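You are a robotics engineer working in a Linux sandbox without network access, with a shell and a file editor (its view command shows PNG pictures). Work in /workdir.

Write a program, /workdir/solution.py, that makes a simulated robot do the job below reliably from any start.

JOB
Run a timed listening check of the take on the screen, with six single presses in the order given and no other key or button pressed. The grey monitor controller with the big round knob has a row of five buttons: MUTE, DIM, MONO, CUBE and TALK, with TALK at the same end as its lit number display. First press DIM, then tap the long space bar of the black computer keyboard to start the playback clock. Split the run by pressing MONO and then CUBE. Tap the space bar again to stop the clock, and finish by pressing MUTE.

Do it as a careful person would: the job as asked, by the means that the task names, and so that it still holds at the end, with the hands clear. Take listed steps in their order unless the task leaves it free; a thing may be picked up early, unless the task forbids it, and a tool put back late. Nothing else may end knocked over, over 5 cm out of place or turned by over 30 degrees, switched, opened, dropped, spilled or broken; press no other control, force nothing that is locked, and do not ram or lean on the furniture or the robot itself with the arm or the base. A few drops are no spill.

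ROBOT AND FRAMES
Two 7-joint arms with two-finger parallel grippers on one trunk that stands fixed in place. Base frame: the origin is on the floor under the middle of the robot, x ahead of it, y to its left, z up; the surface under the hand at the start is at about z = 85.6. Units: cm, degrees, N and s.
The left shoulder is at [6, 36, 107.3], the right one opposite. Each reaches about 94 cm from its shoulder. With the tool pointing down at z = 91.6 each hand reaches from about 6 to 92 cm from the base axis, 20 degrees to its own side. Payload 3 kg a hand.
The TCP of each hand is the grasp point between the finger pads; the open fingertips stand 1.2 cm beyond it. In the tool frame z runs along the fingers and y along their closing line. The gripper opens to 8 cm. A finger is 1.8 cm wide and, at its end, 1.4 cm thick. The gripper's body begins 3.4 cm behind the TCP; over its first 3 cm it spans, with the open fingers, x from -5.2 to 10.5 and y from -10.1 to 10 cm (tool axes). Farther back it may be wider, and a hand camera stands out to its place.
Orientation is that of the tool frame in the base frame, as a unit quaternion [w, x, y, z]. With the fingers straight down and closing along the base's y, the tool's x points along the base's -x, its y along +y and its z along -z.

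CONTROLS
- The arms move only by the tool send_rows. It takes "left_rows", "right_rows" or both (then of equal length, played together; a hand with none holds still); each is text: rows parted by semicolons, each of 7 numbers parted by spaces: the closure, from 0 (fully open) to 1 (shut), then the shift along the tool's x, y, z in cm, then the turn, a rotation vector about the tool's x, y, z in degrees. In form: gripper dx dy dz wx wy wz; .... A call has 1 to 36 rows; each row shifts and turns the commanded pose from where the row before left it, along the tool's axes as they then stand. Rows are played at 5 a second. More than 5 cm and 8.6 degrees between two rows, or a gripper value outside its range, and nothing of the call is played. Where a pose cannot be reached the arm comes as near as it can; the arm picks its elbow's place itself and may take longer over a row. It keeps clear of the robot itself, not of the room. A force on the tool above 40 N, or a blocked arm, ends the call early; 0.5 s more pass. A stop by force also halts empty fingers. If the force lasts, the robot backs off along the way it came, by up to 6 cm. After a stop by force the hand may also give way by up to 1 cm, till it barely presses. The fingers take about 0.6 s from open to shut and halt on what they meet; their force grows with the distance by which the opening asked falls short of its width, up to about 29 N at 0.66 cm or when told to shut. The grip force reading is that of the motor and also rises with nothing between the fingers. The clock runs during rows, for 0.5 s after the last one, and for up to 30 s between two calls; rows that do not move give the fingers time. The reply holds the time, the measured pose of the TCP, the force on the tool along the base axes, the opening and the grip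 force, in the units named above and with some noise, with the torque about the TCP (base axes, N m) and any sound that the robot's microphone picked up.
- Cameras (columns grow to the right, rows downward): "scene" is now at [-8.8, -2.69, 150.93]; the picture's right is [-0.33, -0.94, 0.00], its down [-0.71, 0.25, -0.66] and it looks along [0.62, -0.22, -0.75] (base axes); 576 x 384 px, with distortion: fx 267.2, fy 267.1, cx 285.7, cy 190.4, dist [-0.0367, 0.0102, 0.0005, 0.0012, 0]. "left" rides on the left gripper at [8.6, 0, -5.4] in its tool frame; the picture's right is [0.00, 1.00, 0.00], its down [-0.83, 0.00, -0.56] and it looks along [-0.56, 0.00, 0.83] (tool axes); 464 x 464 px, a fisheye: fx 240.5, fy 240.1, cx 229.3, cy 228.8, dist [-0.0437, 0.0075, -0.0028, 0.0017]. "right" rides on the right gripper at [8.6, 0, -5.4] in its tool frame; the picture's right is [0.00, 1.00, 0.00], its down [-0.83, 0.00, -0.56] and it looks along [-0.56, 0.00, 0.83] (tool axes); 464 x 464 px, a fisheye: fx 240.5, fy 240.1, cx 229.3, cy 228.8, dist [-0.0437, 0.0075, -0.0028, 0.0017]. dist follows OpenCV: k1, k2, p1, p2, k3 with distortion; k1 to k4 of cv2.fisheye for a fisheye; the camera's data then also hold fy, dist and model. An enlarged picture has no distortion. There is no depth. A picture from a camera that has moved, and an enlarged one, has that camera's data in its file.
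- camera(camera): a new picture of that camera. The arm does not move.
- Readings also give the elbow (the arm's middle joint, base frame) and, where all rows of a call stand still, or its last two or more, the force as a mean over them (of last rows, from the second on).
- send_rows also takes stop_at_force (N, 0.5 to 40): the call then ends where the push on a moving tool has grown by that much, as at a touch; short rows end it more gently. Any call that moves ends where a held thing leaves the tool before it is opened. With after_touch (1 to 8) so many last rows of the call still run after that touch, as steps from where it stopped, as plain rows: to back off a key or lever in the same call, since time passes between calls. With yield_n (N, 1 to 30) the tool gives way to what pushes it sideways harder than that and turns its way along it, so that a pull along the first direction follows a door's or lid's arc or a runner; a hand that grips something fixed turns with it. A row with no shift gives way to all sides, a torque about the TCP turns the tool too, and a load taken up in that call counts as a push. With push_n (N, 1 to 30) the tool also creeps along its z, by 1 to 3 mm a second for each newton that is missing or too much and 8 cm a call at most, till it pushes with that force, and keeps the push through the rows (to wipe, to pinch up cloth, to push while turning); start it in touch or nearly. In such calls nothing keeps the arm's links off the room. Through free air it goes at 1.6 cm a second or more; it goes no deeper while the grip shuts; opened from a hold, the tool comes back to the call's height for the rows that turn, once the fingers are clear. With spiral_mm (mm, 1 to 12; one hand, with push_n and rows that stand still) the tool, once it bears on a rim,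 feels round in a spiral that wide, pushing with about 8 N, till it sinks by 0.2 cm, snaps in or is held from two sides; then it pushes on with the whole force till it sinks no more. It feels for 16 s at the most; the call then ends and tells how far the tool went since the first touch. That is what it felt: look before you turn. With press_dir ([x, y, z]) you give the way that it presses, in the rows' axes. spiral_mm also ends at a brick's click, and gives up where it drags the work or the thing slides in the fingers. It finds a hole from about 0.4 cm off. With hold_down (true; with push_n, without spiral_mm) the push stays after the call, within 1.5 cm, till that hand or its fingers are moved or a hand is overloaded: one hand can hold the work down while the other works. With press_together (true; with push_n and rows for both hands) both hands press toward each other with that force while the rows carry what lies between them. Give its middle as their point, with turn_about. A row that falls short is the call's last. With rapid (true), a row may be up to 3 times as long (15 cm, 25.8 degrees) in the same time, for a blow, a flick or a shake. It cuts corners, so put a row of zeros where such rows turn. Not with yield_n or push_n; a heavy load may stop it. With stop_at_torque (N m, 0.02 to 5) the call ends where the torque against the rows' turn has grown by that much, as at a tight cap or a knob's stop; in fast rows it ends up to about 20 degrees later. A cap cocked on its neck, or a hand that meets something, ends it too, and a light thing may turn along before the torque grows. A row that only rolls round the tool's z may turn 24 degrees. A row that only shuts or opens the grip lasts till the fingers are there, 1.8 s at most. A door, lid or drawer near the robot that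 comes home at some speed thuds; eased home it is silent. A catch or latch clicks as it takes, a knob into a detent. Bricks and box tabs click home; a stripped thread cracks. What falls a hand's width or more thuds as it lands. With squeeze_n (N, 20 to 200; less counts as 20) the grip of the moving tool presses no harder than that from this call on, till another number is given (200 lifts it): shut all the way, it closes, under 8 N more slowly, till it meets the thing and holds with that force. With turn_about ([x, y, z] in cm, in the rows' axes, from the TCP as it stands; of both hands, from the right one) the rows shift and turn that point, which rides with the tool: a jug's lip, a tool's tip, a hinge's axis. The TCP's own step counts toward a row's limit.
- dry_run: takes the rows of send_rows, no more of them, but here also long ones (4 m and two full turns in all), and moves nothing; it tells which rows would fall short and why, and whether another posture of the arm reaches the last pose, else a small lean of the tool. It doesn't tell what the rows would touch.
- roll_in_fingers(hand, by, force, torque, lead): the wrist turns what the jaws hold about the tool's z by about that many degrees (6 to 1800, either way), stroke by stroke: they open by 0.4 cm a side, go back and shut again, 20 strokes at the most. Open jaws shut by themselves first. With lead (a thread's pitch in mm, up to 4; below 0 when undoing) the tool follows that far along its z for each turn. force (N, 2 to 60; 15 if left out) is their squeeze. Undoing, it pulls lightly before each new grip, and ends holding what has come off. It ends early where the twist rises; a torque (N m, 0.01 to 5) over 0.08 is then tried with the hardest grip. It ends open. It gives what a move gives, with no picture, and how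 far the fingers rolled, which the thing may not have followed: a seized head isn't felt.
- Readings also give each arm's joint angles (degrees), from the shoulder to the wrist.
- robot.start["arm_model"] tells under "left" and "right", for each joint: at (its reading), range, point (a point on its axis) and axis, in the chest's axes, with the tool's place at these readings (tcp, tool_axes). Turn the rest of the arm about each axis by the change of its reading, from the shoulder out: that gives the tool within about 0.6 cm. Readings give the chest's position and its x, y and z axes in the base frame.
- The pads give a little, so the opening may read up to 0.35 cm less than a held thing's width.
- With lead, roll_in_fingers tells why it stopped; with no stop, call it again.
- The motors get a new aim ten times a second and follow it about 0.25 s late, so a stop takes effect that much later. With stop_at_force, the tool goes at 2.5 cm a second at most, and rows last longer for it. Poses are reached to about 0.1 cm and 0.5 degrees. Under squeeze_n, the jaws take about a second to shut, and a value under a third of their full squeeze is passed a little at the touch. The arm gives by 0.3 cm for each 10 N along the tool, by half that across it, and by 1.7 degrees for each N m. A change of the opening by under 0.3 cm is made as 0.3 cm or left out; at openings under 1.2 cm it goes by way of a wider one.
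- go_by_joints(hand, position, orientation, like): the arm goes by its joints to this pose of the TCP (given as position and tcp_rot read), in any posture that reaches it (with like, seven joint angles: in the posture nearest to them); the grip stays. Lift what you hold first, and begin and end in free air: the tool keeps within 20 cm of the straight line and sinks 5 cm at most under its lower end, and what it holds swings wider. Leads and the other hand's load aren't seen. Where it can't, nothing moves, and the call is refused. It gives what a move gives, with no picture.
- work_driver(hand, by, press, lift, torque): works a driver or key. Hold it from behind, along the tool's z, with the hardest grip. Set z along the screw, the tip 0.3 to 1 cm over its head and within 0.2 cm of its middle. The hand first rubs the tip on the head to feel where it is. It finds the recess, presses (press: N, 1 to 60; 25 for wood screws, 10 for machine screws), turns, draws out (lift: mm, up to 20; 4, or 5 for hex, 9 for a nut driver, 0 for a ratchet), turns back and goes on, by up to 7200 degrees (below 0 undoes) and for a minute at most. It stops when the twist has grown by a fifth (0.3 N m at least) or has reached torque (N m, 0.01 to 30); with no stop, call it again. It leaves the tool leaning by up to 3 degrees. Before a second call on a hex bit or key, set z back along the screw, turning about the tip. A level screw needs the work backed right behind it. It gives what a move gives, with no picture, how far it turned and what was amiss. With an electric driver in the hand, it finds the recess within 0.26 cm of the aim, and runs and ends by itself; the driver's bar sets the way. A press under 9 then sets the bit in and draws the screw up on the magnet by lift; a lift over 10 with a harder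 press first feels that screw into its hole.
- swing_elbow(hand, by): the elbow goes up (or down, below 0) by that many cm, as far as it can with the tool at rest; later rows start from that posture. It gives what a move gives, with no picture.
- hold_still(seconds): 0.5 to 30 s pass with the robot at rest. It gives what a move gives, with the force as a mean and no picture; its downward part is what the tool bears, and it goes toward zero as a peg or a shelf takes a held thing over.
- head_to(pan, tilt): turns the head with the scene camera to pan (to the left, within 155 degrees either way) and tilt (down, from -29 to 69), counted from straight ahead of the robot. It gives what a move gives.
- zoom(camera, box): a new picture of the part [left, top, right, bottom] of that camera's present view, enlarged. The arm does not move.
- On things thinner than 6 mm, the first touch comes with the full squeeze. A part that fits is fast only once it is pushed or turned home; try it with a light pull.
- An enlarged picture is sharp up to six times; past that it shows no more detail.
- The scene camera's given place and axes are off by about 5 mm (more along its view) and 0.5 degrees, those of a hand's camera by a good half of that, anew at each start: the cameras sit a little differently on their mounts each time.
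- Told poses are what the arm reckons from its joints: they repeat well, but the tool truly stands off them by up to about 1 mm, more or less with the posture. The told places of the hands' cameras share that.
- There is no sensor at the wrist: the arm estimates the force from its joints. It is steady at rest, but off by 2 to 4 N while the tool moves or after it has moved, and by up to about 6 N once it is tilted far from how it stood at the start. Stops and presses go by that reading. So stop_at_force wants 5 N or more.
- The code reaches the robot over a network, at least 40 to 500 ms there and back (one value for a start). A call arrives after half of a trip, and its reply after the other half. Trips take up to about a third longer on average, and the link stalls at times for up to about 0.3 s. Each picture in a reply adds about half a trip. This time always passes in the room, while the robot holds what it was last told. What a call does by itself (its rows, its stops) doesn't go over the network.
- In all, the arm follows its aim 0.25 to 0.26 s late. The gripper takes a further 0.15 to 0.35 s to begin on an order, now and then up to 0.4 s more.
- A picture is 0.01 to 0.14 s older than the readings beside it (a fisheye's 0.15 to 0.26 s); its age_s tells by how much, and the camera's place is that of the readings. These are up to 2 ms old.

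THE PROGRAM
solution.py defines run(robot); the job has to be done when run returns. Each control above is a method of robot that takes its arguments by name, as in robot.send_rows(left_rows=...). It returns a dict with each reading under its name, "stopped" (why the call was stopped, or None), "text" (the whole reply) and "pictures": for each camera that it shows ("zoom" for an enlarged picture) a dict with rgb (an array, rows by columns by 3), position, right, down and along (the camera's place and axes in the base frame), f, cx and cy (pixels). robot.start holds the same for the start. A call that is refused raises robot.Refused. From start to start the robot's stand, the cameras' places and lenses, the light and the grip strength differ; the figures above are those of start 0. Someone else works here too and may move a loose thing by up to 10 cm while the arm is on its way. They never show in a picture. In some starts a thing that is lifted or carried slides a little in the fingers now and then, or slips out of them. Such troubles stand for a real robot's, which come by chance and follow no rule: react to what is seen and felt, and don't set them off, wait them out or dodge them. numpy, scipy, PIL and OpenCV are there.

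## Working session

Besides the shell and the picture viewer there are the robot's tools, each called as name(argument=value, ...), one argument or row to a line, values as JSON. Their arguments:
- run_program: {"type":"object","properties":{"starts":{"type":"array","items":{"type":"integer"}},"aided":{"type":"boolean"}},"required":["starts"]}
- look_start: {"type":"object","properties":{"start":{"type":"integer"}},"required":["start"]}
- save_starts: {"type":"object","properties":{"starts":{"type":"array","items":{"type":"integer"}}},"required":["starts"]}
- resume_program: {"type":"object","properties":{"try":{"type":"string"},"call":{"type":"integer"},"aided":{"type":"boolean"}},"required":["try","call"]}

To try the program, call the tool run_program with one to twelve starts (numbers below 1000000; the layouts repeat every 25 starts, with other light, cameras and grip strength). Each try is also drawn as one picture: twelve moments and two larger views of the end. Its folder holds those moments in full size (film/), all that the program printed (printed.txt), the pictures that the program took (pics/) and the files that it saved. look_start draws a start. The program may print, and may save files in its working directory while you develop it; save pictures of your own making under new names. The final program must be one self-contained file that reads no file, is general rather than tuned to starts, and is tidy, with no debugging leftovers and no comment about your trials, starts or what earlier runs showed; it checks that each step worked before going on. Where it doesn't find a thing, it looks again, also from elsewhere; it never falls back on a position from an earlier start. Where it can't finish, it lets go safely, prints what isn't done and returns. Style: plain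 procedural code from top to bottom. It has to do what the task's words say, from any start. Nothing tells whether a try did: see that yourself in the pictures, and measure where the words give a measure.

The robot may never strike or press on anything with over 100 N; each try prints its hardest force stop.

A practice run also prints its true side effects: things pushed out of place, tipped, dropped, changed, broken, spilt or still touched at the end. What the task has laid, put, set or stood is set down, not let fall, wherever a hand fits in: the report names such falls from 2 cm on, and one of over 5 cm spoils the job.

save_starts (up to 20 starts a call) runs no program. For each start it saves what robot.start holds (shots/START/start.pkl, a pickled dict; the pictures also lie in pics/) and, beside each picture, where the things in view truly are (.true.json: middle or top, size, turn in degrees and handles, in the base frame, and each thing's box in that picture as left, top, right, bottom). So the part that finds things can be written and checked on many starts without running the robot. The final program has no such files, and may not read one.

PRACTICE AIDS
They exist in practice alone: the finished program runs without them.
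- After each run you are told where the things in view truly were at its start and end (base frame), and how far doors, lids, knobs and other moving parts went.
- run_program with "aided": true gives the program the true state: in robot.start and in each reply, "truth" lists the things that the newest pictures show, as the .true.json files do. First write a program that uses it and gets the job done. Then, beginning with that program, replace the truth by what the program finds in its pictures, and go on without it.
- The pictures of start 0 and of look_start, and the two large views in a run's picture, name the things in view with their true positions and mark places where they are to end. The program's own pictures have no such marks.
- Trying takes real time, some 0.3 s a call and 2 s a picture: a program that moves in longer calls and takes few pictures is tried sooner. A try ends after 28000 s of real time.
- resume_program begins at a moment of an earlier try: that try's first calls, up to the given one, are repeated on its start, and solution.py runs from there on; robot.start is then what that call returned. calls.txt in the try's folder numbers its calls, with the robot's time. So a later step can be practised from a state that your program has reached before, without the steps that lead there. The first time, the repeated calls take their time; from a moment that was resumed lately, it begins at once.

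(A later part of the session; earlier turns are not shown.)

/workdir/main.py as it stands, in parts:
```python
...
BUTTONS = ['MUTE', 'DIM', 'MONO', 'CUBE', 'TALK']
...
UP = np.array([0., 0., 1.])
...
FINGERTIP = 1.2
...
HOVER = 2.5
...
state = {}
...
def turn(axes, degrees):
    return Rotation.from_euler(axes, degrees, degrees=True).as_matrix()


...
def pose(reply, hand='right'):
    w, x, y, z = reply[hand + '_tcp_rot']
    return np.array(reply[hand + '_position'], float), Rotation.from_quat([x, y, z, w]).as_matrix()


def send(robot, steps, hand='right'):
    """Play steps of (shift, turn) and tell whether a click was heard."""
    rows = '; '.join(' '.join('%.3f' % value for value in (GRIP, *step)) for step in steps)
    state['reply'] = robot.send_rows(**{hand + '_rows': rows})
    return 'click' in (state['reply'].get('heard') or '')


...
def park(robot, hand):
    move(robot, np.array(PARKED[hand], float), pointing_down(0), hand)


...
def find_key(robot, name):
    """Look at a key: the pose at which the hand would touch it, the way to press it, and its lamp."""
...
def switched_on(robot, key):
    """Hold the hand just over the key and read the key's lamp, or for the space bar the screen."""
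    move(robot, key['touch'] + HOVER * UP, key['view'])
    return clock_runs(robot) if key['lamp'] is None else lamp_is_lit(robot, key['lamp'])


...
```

```bash
cd /workdir && sed -n '/^import pickle/,$p' runs/039_start0/solution.py; python - <<'E'
import pickle,glob,numpy as np,collections
for r in ['034','035','038','039']:
    D=[]
    for f in sorted(glob.glob(f'runs/{r}_*/phase.pkl')):
        D+=[dict(d,f=f) for d in pickle.load(open(f,'rb'))]
    print(r,len(D),D[0].keys())
    print('  stops',[(d['name'],d.get('size'),round(d['d0'],2),round(d['d1'],2),d['q1'],str(d['stopped'])[:40],{k:v for k,v in d.items() if k in('lean','geom','dir')}) for d in D if d.get('stopped')][:12])
    G=[d for d in D if d.get('click') and not d['next_early']]
    for bar in (0,1):
        c=collections.defaultdict(lambda:[0,0])
        for d in G:
            if (d['name']=='space bar')==bar:
                k=(float(d['size']),round(d['q1']//0.04*0.04+0.0001,2))
                c[k][0]+=1;c[k][1]+=d['before']==d['after']
        print('  bar',bar,sorted(c.items()))
E
```

```text
import pickle
def run(robot):
    global GRIP
    state.clear()
    state.update(reply=robot.start, mount_error=np.zeros(6))
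    park(robot, 'left')
    rng = np.random.default_rng(int(robot.start['left_position'][0] * 100) + SEED)
    data = []
    def rows(R, *shifts, **kw):
        text = '; '.join(' '.join('%.3f' % v for v in (GRIP, *(s @ R), 0, 0, 0)) for s in shifts)
        state['reply'] = robot.send_rows(right_rows=text, **kw)
        return 'click' in (state['reply'].get('heard') or '')
    for name in ['DIM', 'MONO', 'CUBE', 'MUTE']:
        GRIP = 0.65
        touch, R0, lamp = hover_over(robot, name)
        now = lambda: ([t['now'] for t in state['reply']['truth'] if t['name'] == name.lower() + ' button'] + [-1])[0]
        w = state['reply']['right_grip_width'] / 2
        top = touch + R0 @ np.array([0, -w - 1.4, 1.2])
        yaw = middle_and_yaw(state[CONTROLLER['name']])[1]
        n = -device_axes(CONTROLLER, yaw)[:, 2]
        for GRIP, spin, lean, side in BLOCKS:
            rows(R0, 0 * UP, 0 * UP, 0 * UP, 0 * UP)
            w = max(state['reply']['right_grip_width'], 0) / 2
            R = pointing_down(yaw + 90 + spin) @ turn('xy', [lean, side])
            C = np.array([[x, y, 1.2] for x in (-.9, .9) for y in (w + 1.4, -w - 1.4)])
            low = C @ (R.T @ n)
            tip = C[low > low.max() - 0.03].mean(0)
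            aside = (R @ (tip * [1, 0, 0]))[1] * 0.35 * np.array([0, 1, 0])
            def depth():
                p, Q = pose(state['reply'])
                return float((p + Q @ tip - top) @ n)
            move(robot, top + aside - R @ tip + 2.5 * UP, R)
            click = move(robot, top + aside - R @ tip + 0.4 * UP, R, stride=0.6)
            for k in range(11):
                if click: break
                click = rows(R, -0.1 * UP)
            zero = depth() - now()
            record = None
            for rep in range(N + 1):
                size = rng.choice([.2, .3])
                slant = rng.choice([2, 10, 18])
                way = turn('ZY', [yaw, -slant]) @ -UP
                way = way / (way @ n)
                rapid = bool(False)
                start = rng.uniform(-0.13, 0.0)
                off = rng.uniform(-1, 1, 3) * [.1, .15, 0]
                off -= UP * (off @ n) / (UP @ n)
                goal = top + aside + off - R @ tip - (zero + start) * UP
                p = pose(state['reply'])[0]
                early = rows(R, 0.8 * UP, goal + 0.25 * UP - (p + 0.8 * UP), -0.15 * UP, -0.1 * UP, 0 * UP)
                before = lamp_is_lit(robot, lamp)
                if record is not None:
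                    data.append(dict(record, after=before, next_early=early))
                record = dict(name=name, grip=GRIP, lean=(spin, lean, side), size=size, slant=slant, rapid=rapid, zero=zero, before=before, early=early,
                              d0=depth() - zero, q0=now(), pose0=pose(state['reply']), tip=tip, f0=state['reply']['right_wrist_force'])
                if not early:
                    record['click'] = rows(R, size * way, **({'rapid': True} if rapid else {}))
                    record.update(d1=depth() - zero, q1=now(), stopped=state['reply']['stopped'], pose1=pose(state['reply']), f1=state['reply']['right_wrist_force'])
            move(robot, top - R @ tip + HOVER * UP, R)
            move(robot, touch + HOVER * UP, R0)
        pickle.dump(data, open('phase.pkl', 'wb'))
    send(robot, [(0, 0, -3, 0, 0, 0)] * 5)
    good = [d for d in data if d.get('click') and not d['next_early']]
    print(len(data), len(good), sum(d['before'] == d['after'] for d in good))
SEED = 3
N = 95
BLOCKS = [(1.0, -40, 0, 0), (0.65, -40, 0, 0), (0.65, 0, 0, -18), (1.0, -60, 0, 0)]
034 12100 dict_keys(['name', 'lean', 'size', 'zero', 'before', 'early', 'd0', 'q0', 'click', 'd1', 'q1', 'stopped', 'after', 'next_early', 'f'])
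  stops []
  bar 0 [((0.1, 0.04), [39, np.int64(3)]), ((0.1, 0.08), [1074, np.int64(13)]), ((0.1, 0.12), [260, np.int64(8)]), ((0.1, 0.16), [65, np.int64(1)]), ((0.1, 0.2), [3, np.int64(0)]), ((0.2, 0.04), [101, np.int64(0)]), ((0.2, 0.08), [1217, np.int64(4)]), ((0.2, 0.12), [1074, np.int64(8)]), ((0.2, 0.16), [1014, np.int64(18)]), ((0.2, 0.2), [351, np.int64(9)]), ((0.3, 0.0), [4, np.int64(0)]), ((0.3, 0.04), [50, np.int64(1)]), ((0.3, 0.08), [350, np.int64(5)]), ((0.3, 0.12), [280, np.int64(7)]), ((0.3, 0.16), [350, np.int64(12)]), ((0.3, 0.2), [773, np.int64(9)])]
  bar 1 [((0.1, 0.08), [87, np.int64(1)]), ((0.1, 0.12), [265, np.int64(2)]), ((0.1, 0.16), [193, np.int64(2)]), ((0.1, 0.2), [13, np.int64(0)]), ((0.2, 0.04), [1, np.int64(0)]), ((0.2, 0.08), [111, np.int64(4)]), ((0.2, 0.12), [219, np.int64(2)]), ((0.2, 0.16), [454, np.int64(0)]), ((0.2, 0.2), [518, np.int64(0)]), ((0.2, 0.24), [164, np.int64(1)]), ((0.2, 0.28), [61, np.int64(1)]), ((0.3, 0.04), [2, np.int64(0)]), ((0.3, 0.08), [24, np.int64(0)]), ((0.3, 0.12), [64, np.int64(0)]), ((0.3, 0.16), [131, np.int64(0)]), ((0.3, 0.2), [157, np.int64(1)]), ((0.3, 0.24), [115, np.int64(0)]), ((0.3, 0.28), [217, np.int64(0)])]
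035 9600 dict_keys(['name', 'grip', 'lean', 'size', 'slant', 'rapid', 'zero', 'before', 'early', 'd0', 'q0', 'pose0', 'tip', 'f0', 'click', 'd1', 'q1', 'stopped', 'pose1', 'f1', 'after', 'next_early', 'f'])
  stops [('MONO', np.float64(0.3), 0.06, 0.19, 0.18, 'stopped in row 1 (right hand): the force', {'lean': 10.4}), ('MONO', np.float64(0.3), 0.02, 0.18, 0.17, 'stopped in row 1 (right hand): the force', {'lean': 10.4}), ('CUBE', np.float64(0.3), -0.01, 0.2, 0.2, 'stopped in row 1 (right hand): the force', {'lean': 10.4}), ('CUBE', np.float64(0.3), -0.0, 0.19, 0.2, 'stopped in row 1 (right hand): the force', {'lean': 10.4}), ('MUTE', np.float64(0.3), -0.01, 0.2, 0.2, 'stopped in row 1 (right hand): the force', {'lean': 10.4}), ('DIM', np.float64(0.3), 0.0, 0.15, 0.14, 'stopped in row 1 (right hand): the force', {'lean': 10.4}), ('DIM', np.float64(0.3), -0.0, 0.15, 0.14, 'stopped in row 1 (right hand): the force', {'lean': 10.4}), ('CUBE', np.float64(0.3), -0.09, 0.1, 0.13, 'stopped in row 1 (right hand): the force', {'lean': 10.4}), ('MUTE', np.float64(0.3), 0.03, 0.16, 0.13, 'stopped in row 1 (right hand): the force', {'lean': 10.4}), ('DIM', np.float64(0.3), 0.03, 0.13, 0.16, 'stopped in row 1 (right hand): the force', {'lean': 10.4}), ('DIM', np.float64(0.3), 0.02, 0.16, 0.16, 'stopped in row 1 (right hand): the force', {'lean': 10.4}), ('DIM', np.float64(0.3), -0.08, 0.15, 0.18, 'stopped in row 1 (right hand): the force', {'lean': 10.4})]
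  bar 0 [((0.2, 0.0), [1, np.int64(0)]), ((0.2, 0.04), [32, np.int64(4)]), ((0.2, 0.08), [696, np.int64(56)]), ((0.2, 0.12), [1363, np.int64(82)]), ((0.2, 0.16), [1436, np.int64(112)]), ((0.2, 0.2), [723, np.int64(62)]), ((0.3, 0.04), [1, np.int64(1)]), ((0.3, 0.08), [4, np.int64(3)]), ((0.3, 0.12), [55, np.int64(4)]), ((0.3, 0.16), [401, np.int64(63)]), ((0.3, 0.2), [3107, np.int64(285)])]
  bar 1 []
038 3840 dict_keys(['name', 'grip', 'lean', 'size', 'slant', 'rapid', 'zero', 'before', 'early', 'd0', 'q0', 'pose0', 'tip', 'f0', 'click', 'd1', 'q1', 'stopped', 'pose1', 'f1', 'after', 'next_early', 'f'])
  stops [('MONO', np.float64(0.3), 0.0, 0.16, 0.2, 'stopped in row 1 (right hand): the force', {'lean': (0, 22, 0)}), ('CUBE', np.float64(0.3), 0.04, -0.24, -0.0, 'stopped in row 1 (right hand): the force', {'lean': (0, 22, 0)})]
  bar 0 [((0.2, 0.0), [1, np.int64(0)]), ((0.2, 0.04), [18, np.int64(7)]), ((0.2, 0.08), [318, np.int64(78)]), ((0.2, 0.12), [575, np.int64(112)]), ((0.2, 0.16), [583, np.int64(124)]), ((0.2, 0.2), [273, np.int64(80)]), ((0.3, 0.08), [5, np.int64(2)]), ((0.3, 0.12), [25, np.int64(5)]), ((0.3, 0.16), [237, np.int64(66)]), ((0.3, 0.2), [1358, np.int64(317)])]
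  bar 1 []
039 9120 dict_keys(['name', 'grip', 'lean', 'size', 'slant', 'rapid', 'zero', 'before', 'early', 'd0', 'q0', 'pose0', 'tip', 'f0', 'click', 'd1', 'q1', 'stopped', 'pose1', 'f1', 'after', 'next_early', 'f'])
  stops []
  bar 0 [((0.2, 0.04), [107, np.int64(14)]), ((0.2, 0.08), [1389, np.int64(110)]), ((0.2, 0.12), [1408, np.int64(97)]), ((0.2, 0.16), [1064, np.int64(92)]), ((0.2, 0.2), [248, np.int64(25)]), ((0.3, 0.08), [41, np.int64(0)]), ((0.3, 0.12), [218, np.int64(14)]), ((0.3, 0.16), [945, np.int64(68)]), ((0.3, 0.2), [3036, np.int64(243)])]
  bar 1 []
```

```bash
cd /workdir && sed -n '/^import pickle/,$p' runs/031_start0/solution.py | head -90; cat an4.py | head -30
```

```text
import pickle
def run(robot):
    state.clear()
    state.update(reply=robot.start, mount_error=np.zeros(6))
    park(robot, 'left')
    rng = np.random.default_rng(int(robot.start['left_position'][0] * 100))
    data = []
    for name in ['DIM', 'MONO', 'CUBE', 'MUTE']:
        lamps = go_over(robot, CONTROLLER)
        lamp, yaw = lamps[state['buttons'].index(name)], middle_and_yaw(lamps)[1]
        top = lamp + turn('z', yaw) @ BUTTON_FROM_LAMP
        n = -device_axes(CONTROLLER, yaw)[:, 2]
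        now = lambda: [t['now'] for t in state['reply']['truth'] if t['name'] == name.lower() + ' button'][0]
        w = state['reply']['right_grip_width'] / 2
        C = np.array([[x, -y, 1.2] for x in (-.9, .9) for y in (w, w + 1.4)])
        look = pointing_down(yaw + 90)
        def lit():
            move(robot, top - look @ (0, -w - 1.4, 1.2) + HOVER * UP, look)
            return lamp_is_lit(robot, lamp)
        was = lit()
        for label, a, b, size in GEOMS:
            R0 = pointing_down(yaw + 90) @ turn('xy', [a, b])
            d = C @ (R0.T @ n)
            tip = C[d > d.max() - 0.03].mean(0)
            zero = None
            for batch in range(BATCHES):
                traces = []
                move(robot, top - R0 @ tip + 0.8 * UP, R0)
                for rep in range(7):
                    R = R0 @ turn('x', rng.uniform(-1, 1))
                    off = rng.uniform(-1, 1, 3) * [.12, .15, .05]
                    h = 0.3 if zero is None else 0.2 - zero + rng.uniform(0, size - 0.1)
                    tr = []
                    click = move(robot, top + off - R @ tip + h * UP, R, stride=0.6)
                    for k in range(9):
                        p, Q = pose(state['reply'])
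                        tr.append((float((p + Q @ tip - top) @ n), now(), click))
                        if click: break
                        click = send(robot, [(*(-size * UP @ R), 0, 0, 0)])
                    if zero is None: zero = tr[-1][0] - tr[-1][1]
                    late = send(robot, [(*(1.25 * UP @ R), 0, 0, 0)])
                    traces.append((tr, late))
                on = lit()
                data.append((label, name, on != was, traces))
                was = on
        pickle.dump(data, open('big.pkl', 'wb'))
    send(robot, [(0, 0, -3, 0, 0, 0)] * 5)
    print({g[0]: sum(not d[2] for d in data if d[0] == g[0]) for g in GEOMS}, 'of', 28 * BATCHES)
BATCHES = 8
GEOMS = [('e10 .2', 0, 0, .2), ('e10 .3', 0, 0, .3), ('e10 .4', 0, 0, .4), ('e4 .2', 6.4, 0, .2), ('e4 .3', 6.4, 0, .3)]
import pickle,glob,sys,numpy as np
F=sorted(glob.glob(sys.argv[1]))
D=[]
for f in F:
    L=pickle.load(open(f,'rb')); D+=L
    print(f,{k:round(float(v),2) for k,v in {(d['name'][:4]+str(int(d['lean']))):d['zero'] for d in L}.items()})
G=[d for d in D if d.get('click') and not d['next_early']]
for d in G: d['bad']=d['before']==d['after']; d['s']=d['q0'] if d['q0']>0.005 else min(d['d0'],0.0)
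def table(S,key,edges):
    out=[]
    for a,b in zip(edges,edges[1:]):
        T=[d for d in S if a<=d[key]+1e-6<b]
        if T: out.append('%.2f:%d/%d'%(a,sum(d['bad'] for d in T),len(T)))
    print('     ',key,' '.join(out))
for bar in (False,True):
  for lean in sorted({d['lean'] for d in G}):
    for size in sorted({d['size'] for d in G}):
        S=[d for d in G if (d['name']=='space bar')==bar and d['lean']==lean and d['size']==size]
        if not S: continue
        print('bar' if bar else 'btn',lean,size,sum(d['bad'] for d in S),len(S))
        table(S,'s',[-1,-.2,-.15,-.1,-.05,0.005,.025,.045,.065,.085,.2])
        table(S,'q1',[0,.095,.115,.135,.155,.175,.195,.25,.295,.4])
```

```bash
cd /workdir && python - <<'E'
import pickle,glob,numpy as np,collections
for r in ['027','028','029','031']:
    fs=sorted(glob.glob(f'runs/{r}_*/big.pkl'))
    D=[]
    for f in fs: D+=pickle.load(open(f,'rb'))
    print(r,len(D),str(D[0])[:400])
D=[]
for f in sorted(glob.glob(f'runs/039_*/phase.pkl')):
    D+=[dict(d,f=f) for d in pickle.load(open(f,'rb'))]
G=[d for d in D if d.get('click') and not d['next_early']]
c=collections.defaultdict(lambda:[0,0])
for d in G:
    k=(d['grip'],d['lean'],int(d['slant']),float(d['size']))
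    c[k][0]+=1;c[k][1]+=int(d['before']==d['after'])
for k in sorted(c): print(k,c[k])
E
```

```text
027 960 ('edge 10', 'DIM', np.True_, [([(-0.3113929774159939, -0.0, False), (-0.19336552514049862, -0.0, False), (-0.09320318664555544, -0.0, False), (0.000734194709184565, -0.0, False), (0.02843577267927317, -0.0, False), (0.07407138010150602, 0.05, False), (0.19029476518550786, 0.14, True)], False), ([(-0.25144370026722335, -0.0, False), (-0.16653302546193827, -0.0, False), (-0.038668359515497436, -0.0,
028 896 ('btn hold', 'DIM', np.True_, [[(np.float64(0.16006574616101585), -0.0, False, False, None, None), (np.float64(0.26006574616101585), -0.0, False, False, None, None), (np.float64(0.3600657461610159), 0.0, False, False, None, None), (np.float64(0.46006574616101586), 0.06, False, False, None, None), (np.float64(0.5600657461610159), 0.11, True, False, None, None)], [(np.float64(0.43563146623770665), 0
029 720 ('DIM', [(-0.4029101348426879, -0.0, False, 0.9909354448318481, 0.4, None), (-0.30111013484267973, -0.0, False, 0.9902728199958801, 0.9, None), (-0.192903781505254, -0.0, False, 0.9913081526756287, 0.1, None), (-0.08290378150525456, -0.0, False, 0.9918997287750244, -0.3, None), (-0.0329037815052574, -0.0, False, 0.9914547801017761, 0.4, None), (0.06495145357057994, 0.05, False, 0.9844968318939209,
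031 1280 ('e10 .2', 'DIM', np.False_, [([(-0.16763025621765826, -0.0, False), (-0.04778499631705891, 0.07, True)], False), ([(-0.38942776715088895, -0.0, False), (-0.1784616430598486, -0.0, False), (-0.06124048349029218, 0.08, True)], False), ([(-0.43756864908263343, -0.0, False), (-0.2292134502865362, -0.0, False), (-0.08709732915242617, 0.04, False), (0.108804851774944, 0.2, True)], False), ([(-0.4259559
(0.65, (-40, 0, 0), 2, 0.2) [358, 46]
(0.65, (-40, 0, 0), 2, 0.3) [337, 51]
(0.65, (-40, 0, 0), 10, 0.2) [368, 49]
(0.65, (-40, 0, 0), 10, 0.3) [372, 53]
(0.65, (-40, 0, 0), 18, 0.2) [356, 49]
(0.65, (-40, 0, 0), 18, 0.3) [358, 46]
(0.65, (0, 0, -18), 2, 0.2) [382, 2]
(0.65, (0, 0, -18), 2, 0.3) [370, 1]
(0.65, (0, 0, -18), 10, 0.2) [364, 2]
(0.65, (0, 0, -18), 10, 0.3) [365, 0]
(0.65, (0, 0, -18), 18, 0.2) [322, 5]
(0.65, (0, 0, -18), 18, 0.3) [349, 2]
(1.0, (-60, 0, 0), 2, 0.2) [350, 59]
(1.0, (-60, 0, 0), 2, 0.3) [344, 58]
(1.0, (-60, 0, 0), 10, 0.2) [337, 54]
(1.0, (-60, 0, 0), 10, 0.3) [340, 50]
(1.0, (-60, 0, 0), 18, 0.2) [376, 63]
(1.0, (-60, 0, 0), 18, 0.3) [312, 60]
(1.0, (-40, 0, 0), 2, 0.2) [334, 0]
(1.0, (-40, 0, 0), 2, 0.3) [358, 0]
(1.0, (-40, 0, 0), 10, 0.2) [330, 5]
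(1.0, (-40, 0, 0), 10, 0.3) [373, 2]
(1.0, (-40, 0, 0), 18, 0.2) [339, 4]
(1.0, (-40, 0, 0), 18, 0.3) [362, 2]
```

```bash
cd /workdir && python - <<'E'
import pickle,glob,numpy as np
for s in range(8):
    D=pickle.load(open(f'runs/041_start{s}/real.pkl','rb'))
    out=[]
    for name in ['DIM','MONO','CUBE','MUTE','space bar']:
        S=[d for d in D if d['name']==name]
        top=0.3 if name=='space bar' else .2
        z=[d['z']-t[0]-t[1] for d in S for t in d['trace'][:-1] if 0.02<t[1]<top-0.02]
        zabs=[t[0]+t[1]-np.mean([e['z'] for e in S]) for d in S for t in d['trace'][:-1] if 0.02<t[1]<top-0.02]
        out.append('%s touch at %.2f±%.2f'%(name[:4],-np.mean(zabs),np.std(zabs)))
    S=[d for d in D if d['name']=='space bar']
    print(s,' | '.join(out), 'bar q', np.histogram([d['trace'][-2][1] for d in S],[0,.135,.175,.215,.255,.31])[0], 'prevq>0',sum(d['trace'][-3][1]>0.005 for d in S))
E
```

```text
0 DIM touch at -0.13±0.02 | MONO touch at -0.14±0.02 | CUBE touch at -0.14±0.02 | MUTE touch at -0.15±0.02 | spac touch at -0.18±0.01 bar q [19 47  9  2 23] prevq>0 99
1 DIM touch at -0.02±0.02 | MONO touch at -0.02±0.02 | CUBE touch at -0.02±0.02 | MUTE touch at -0.03±0.03 | spac touch at -0.01±0.01 bar q [ 0  8 13 28 51] prevq>0 22
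2 DIM touch at 0.00±0.02 | MONO touch at 0.01±0.02 | CUBE touch at 0.02±0.02 | MUTE touch at 0.01±0.02 | spac touch at 0.01±0.02 bar q [ 2 13 19 25 41] prevq>0 12
3 DIM touch at -0.01±0.02 | MONO touch at -0.00±0.01 | CUBE touch at -0.01±0.02 | MUTE touch at -0.01±0.02 | spac touch at 0.06±0.02 bar q [12 28 38 13  9] prevq>0 9
4 DIM touch at -0.12±0.02 | MONO touch at -0.11±0.01 | CUBE touch at -0.12±0.02 | MUTE touch at -0.12±0.02 | spac touch at 0.07±0.01 bar q [16 31 24 15 14] prevq>0 10
5 DIM touch at -0.06±0.02 | MONO touch at -0.07±0.02 | CUBE touch at -0.07±0.02 | MUTE touch at -0.06±0.02 | spac touch at -0.02±0.01 bar q [ 0  4 12 19 65] prevq>0 23
6 DIM touch at -0.08±0.02 | MONO touch at -0.10±0.02 | CUBE touch at -0.09±0.02 | MUTE touch at -0.09±0.02 | spac touch at -0.07±0.01 bar q [ 1  0  0  7 92] prevq>0 79
7 DIM touch at -0.10±0.02 | MONO touch at -0.09±0.02 | CUBE touch at -0.10±0.02 | MUTE touch at -0.12±0.02 | spac touch at 0.01±0.01 bar q [ 0 10 27 29 34] prevq>0 6
```

```bash
cd /workdir && nproc && cat > dev_firm.py <<'E'

import pickle
def run(robot):
    state.clear()
    state.update(reply=robot.start, mount_error=np.zeros(6))
    park(robot, 'left')
    rng = np.random.default_rng(int(robot.start['left_position'][0] * 100) + SEED)
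    data = []
    def rows(R, *shifts):
        return send(robot, [(*(s @ R), 0, 0, 0) for s in shifts])
    for name in ['DIM', 'space bar', 'MONO', 'CUBE', 'MUTE']:
        bar = name not in BUTTONS
        part = 'Space key' if bar else name.lower() + ' button'
        now = lambda: ([t['now'] for t in state['reply']['truth'] if t['name'] == part] + [-1])[0]
        key = find_key(robot, name)
        was = switched_on(robot, key)
        geoms = {'std': (key['touch'], key['attitude'])}
        if bar:
            top = key['touch'] + key['attitude'] @ (0, 0, FINGERTIP)
            R = key['attitude'] @ turn('xy', [10, 12])
            w = state['reply']['right_grip_width'] / 2
            C = np.array([[x, y, 1.2] for x in (-.9, .9) for y in (w + 1.4, -w - 1.4)])
            tip = C[(C @ R.T)[:, 2].argmin()]
            print('corner', tip)
            geoms['corner'] = (top + key['attitude'] @ (-0.2, 0, 0) - R @ tip, R)
        zero = {}
        for g, (touch, R) in geoms.items():
            move(robot, touch + HOVER * UP, R)
            click = move(robot, touch + 0.45 * UP, R, stride=0.6)
            for k in range(11):
                if click: break
                click = rows(R, -0.1 * UP)
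            zero[g] = touch[2] - state['reply']['right_position'][2] - now()
            rows(R, HOVER * UP)
        was = switched_on(robot, key)
        V = BAR if bar else BTN
        for batch in range(N * (3 if bar else 1)):
          for g, steps in V:
            touch, R = geoms[g]
            move(robot, touch + 1.2 * UP, R)
            tr = []
            for rep in range(K):
                err = rng.uniform(-0.16, 0.06)
                off = rng.uniform(-1, 1, 3) * [.1, .15, 0]
                if not bar: off[2] = 0.18 * off[0]
                goal = touch + off - (zero[g] - err) * UP + 0.3 * UP
                p = pose(state['reply'])[0] + (0.9 * UP if rep else 0)
                early = rows(R, *([0.9 * UP] if rep else []), goal + 0.25 * UP - p, -0.15 * UP, -0.1 * UP, 0 * UP)
                r0 = state['reply']; q0 = now()
                click = early or rows(R, *[s * key['way'] for s in steps])
                r1 = state['reply']; q1 = now()
                again = not click
                if again: click = rows(R, 0.3 * key['way'])
                tr.append(dict(err=err, early=early, click=click, again=again, q0=q0, q1=q1, stopped=r1['stopped'],
                               move=np.subtract(r1['right_position'], r0['right_position']),
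                               force=np.subtract(r1['right_wrist_force'], r0['right_wrist_force'])))
            late = rows(R, HOVER * UP)
            on = switched_on(robot, key)
            data.append(dict(name=name, variant=(g, steps), was=was, on=on, tr=tr, late=late, zero=zero[g]))
            was = on
        pickle.dump(data, open('firm.pkl', 'wb'))
    send(robot, [(0, 0, -3, 0, 0, 0)] * 5)
    print(len(data), [(d['name'], d['variant']) for d in data if d['was'] == d['on']])
SEED = 0
K = 9
N = 7
BTN = [('std', (0.5,)), ('std', (0.65,)), ('std', (0.3, 0.3))]
BAR = [('std', (0.7,)), ('std', (0.35, 0.35)), ('corner', (0.7,))]
E
cat main.py dev_firm.py > solution.py
```

```text
2
```

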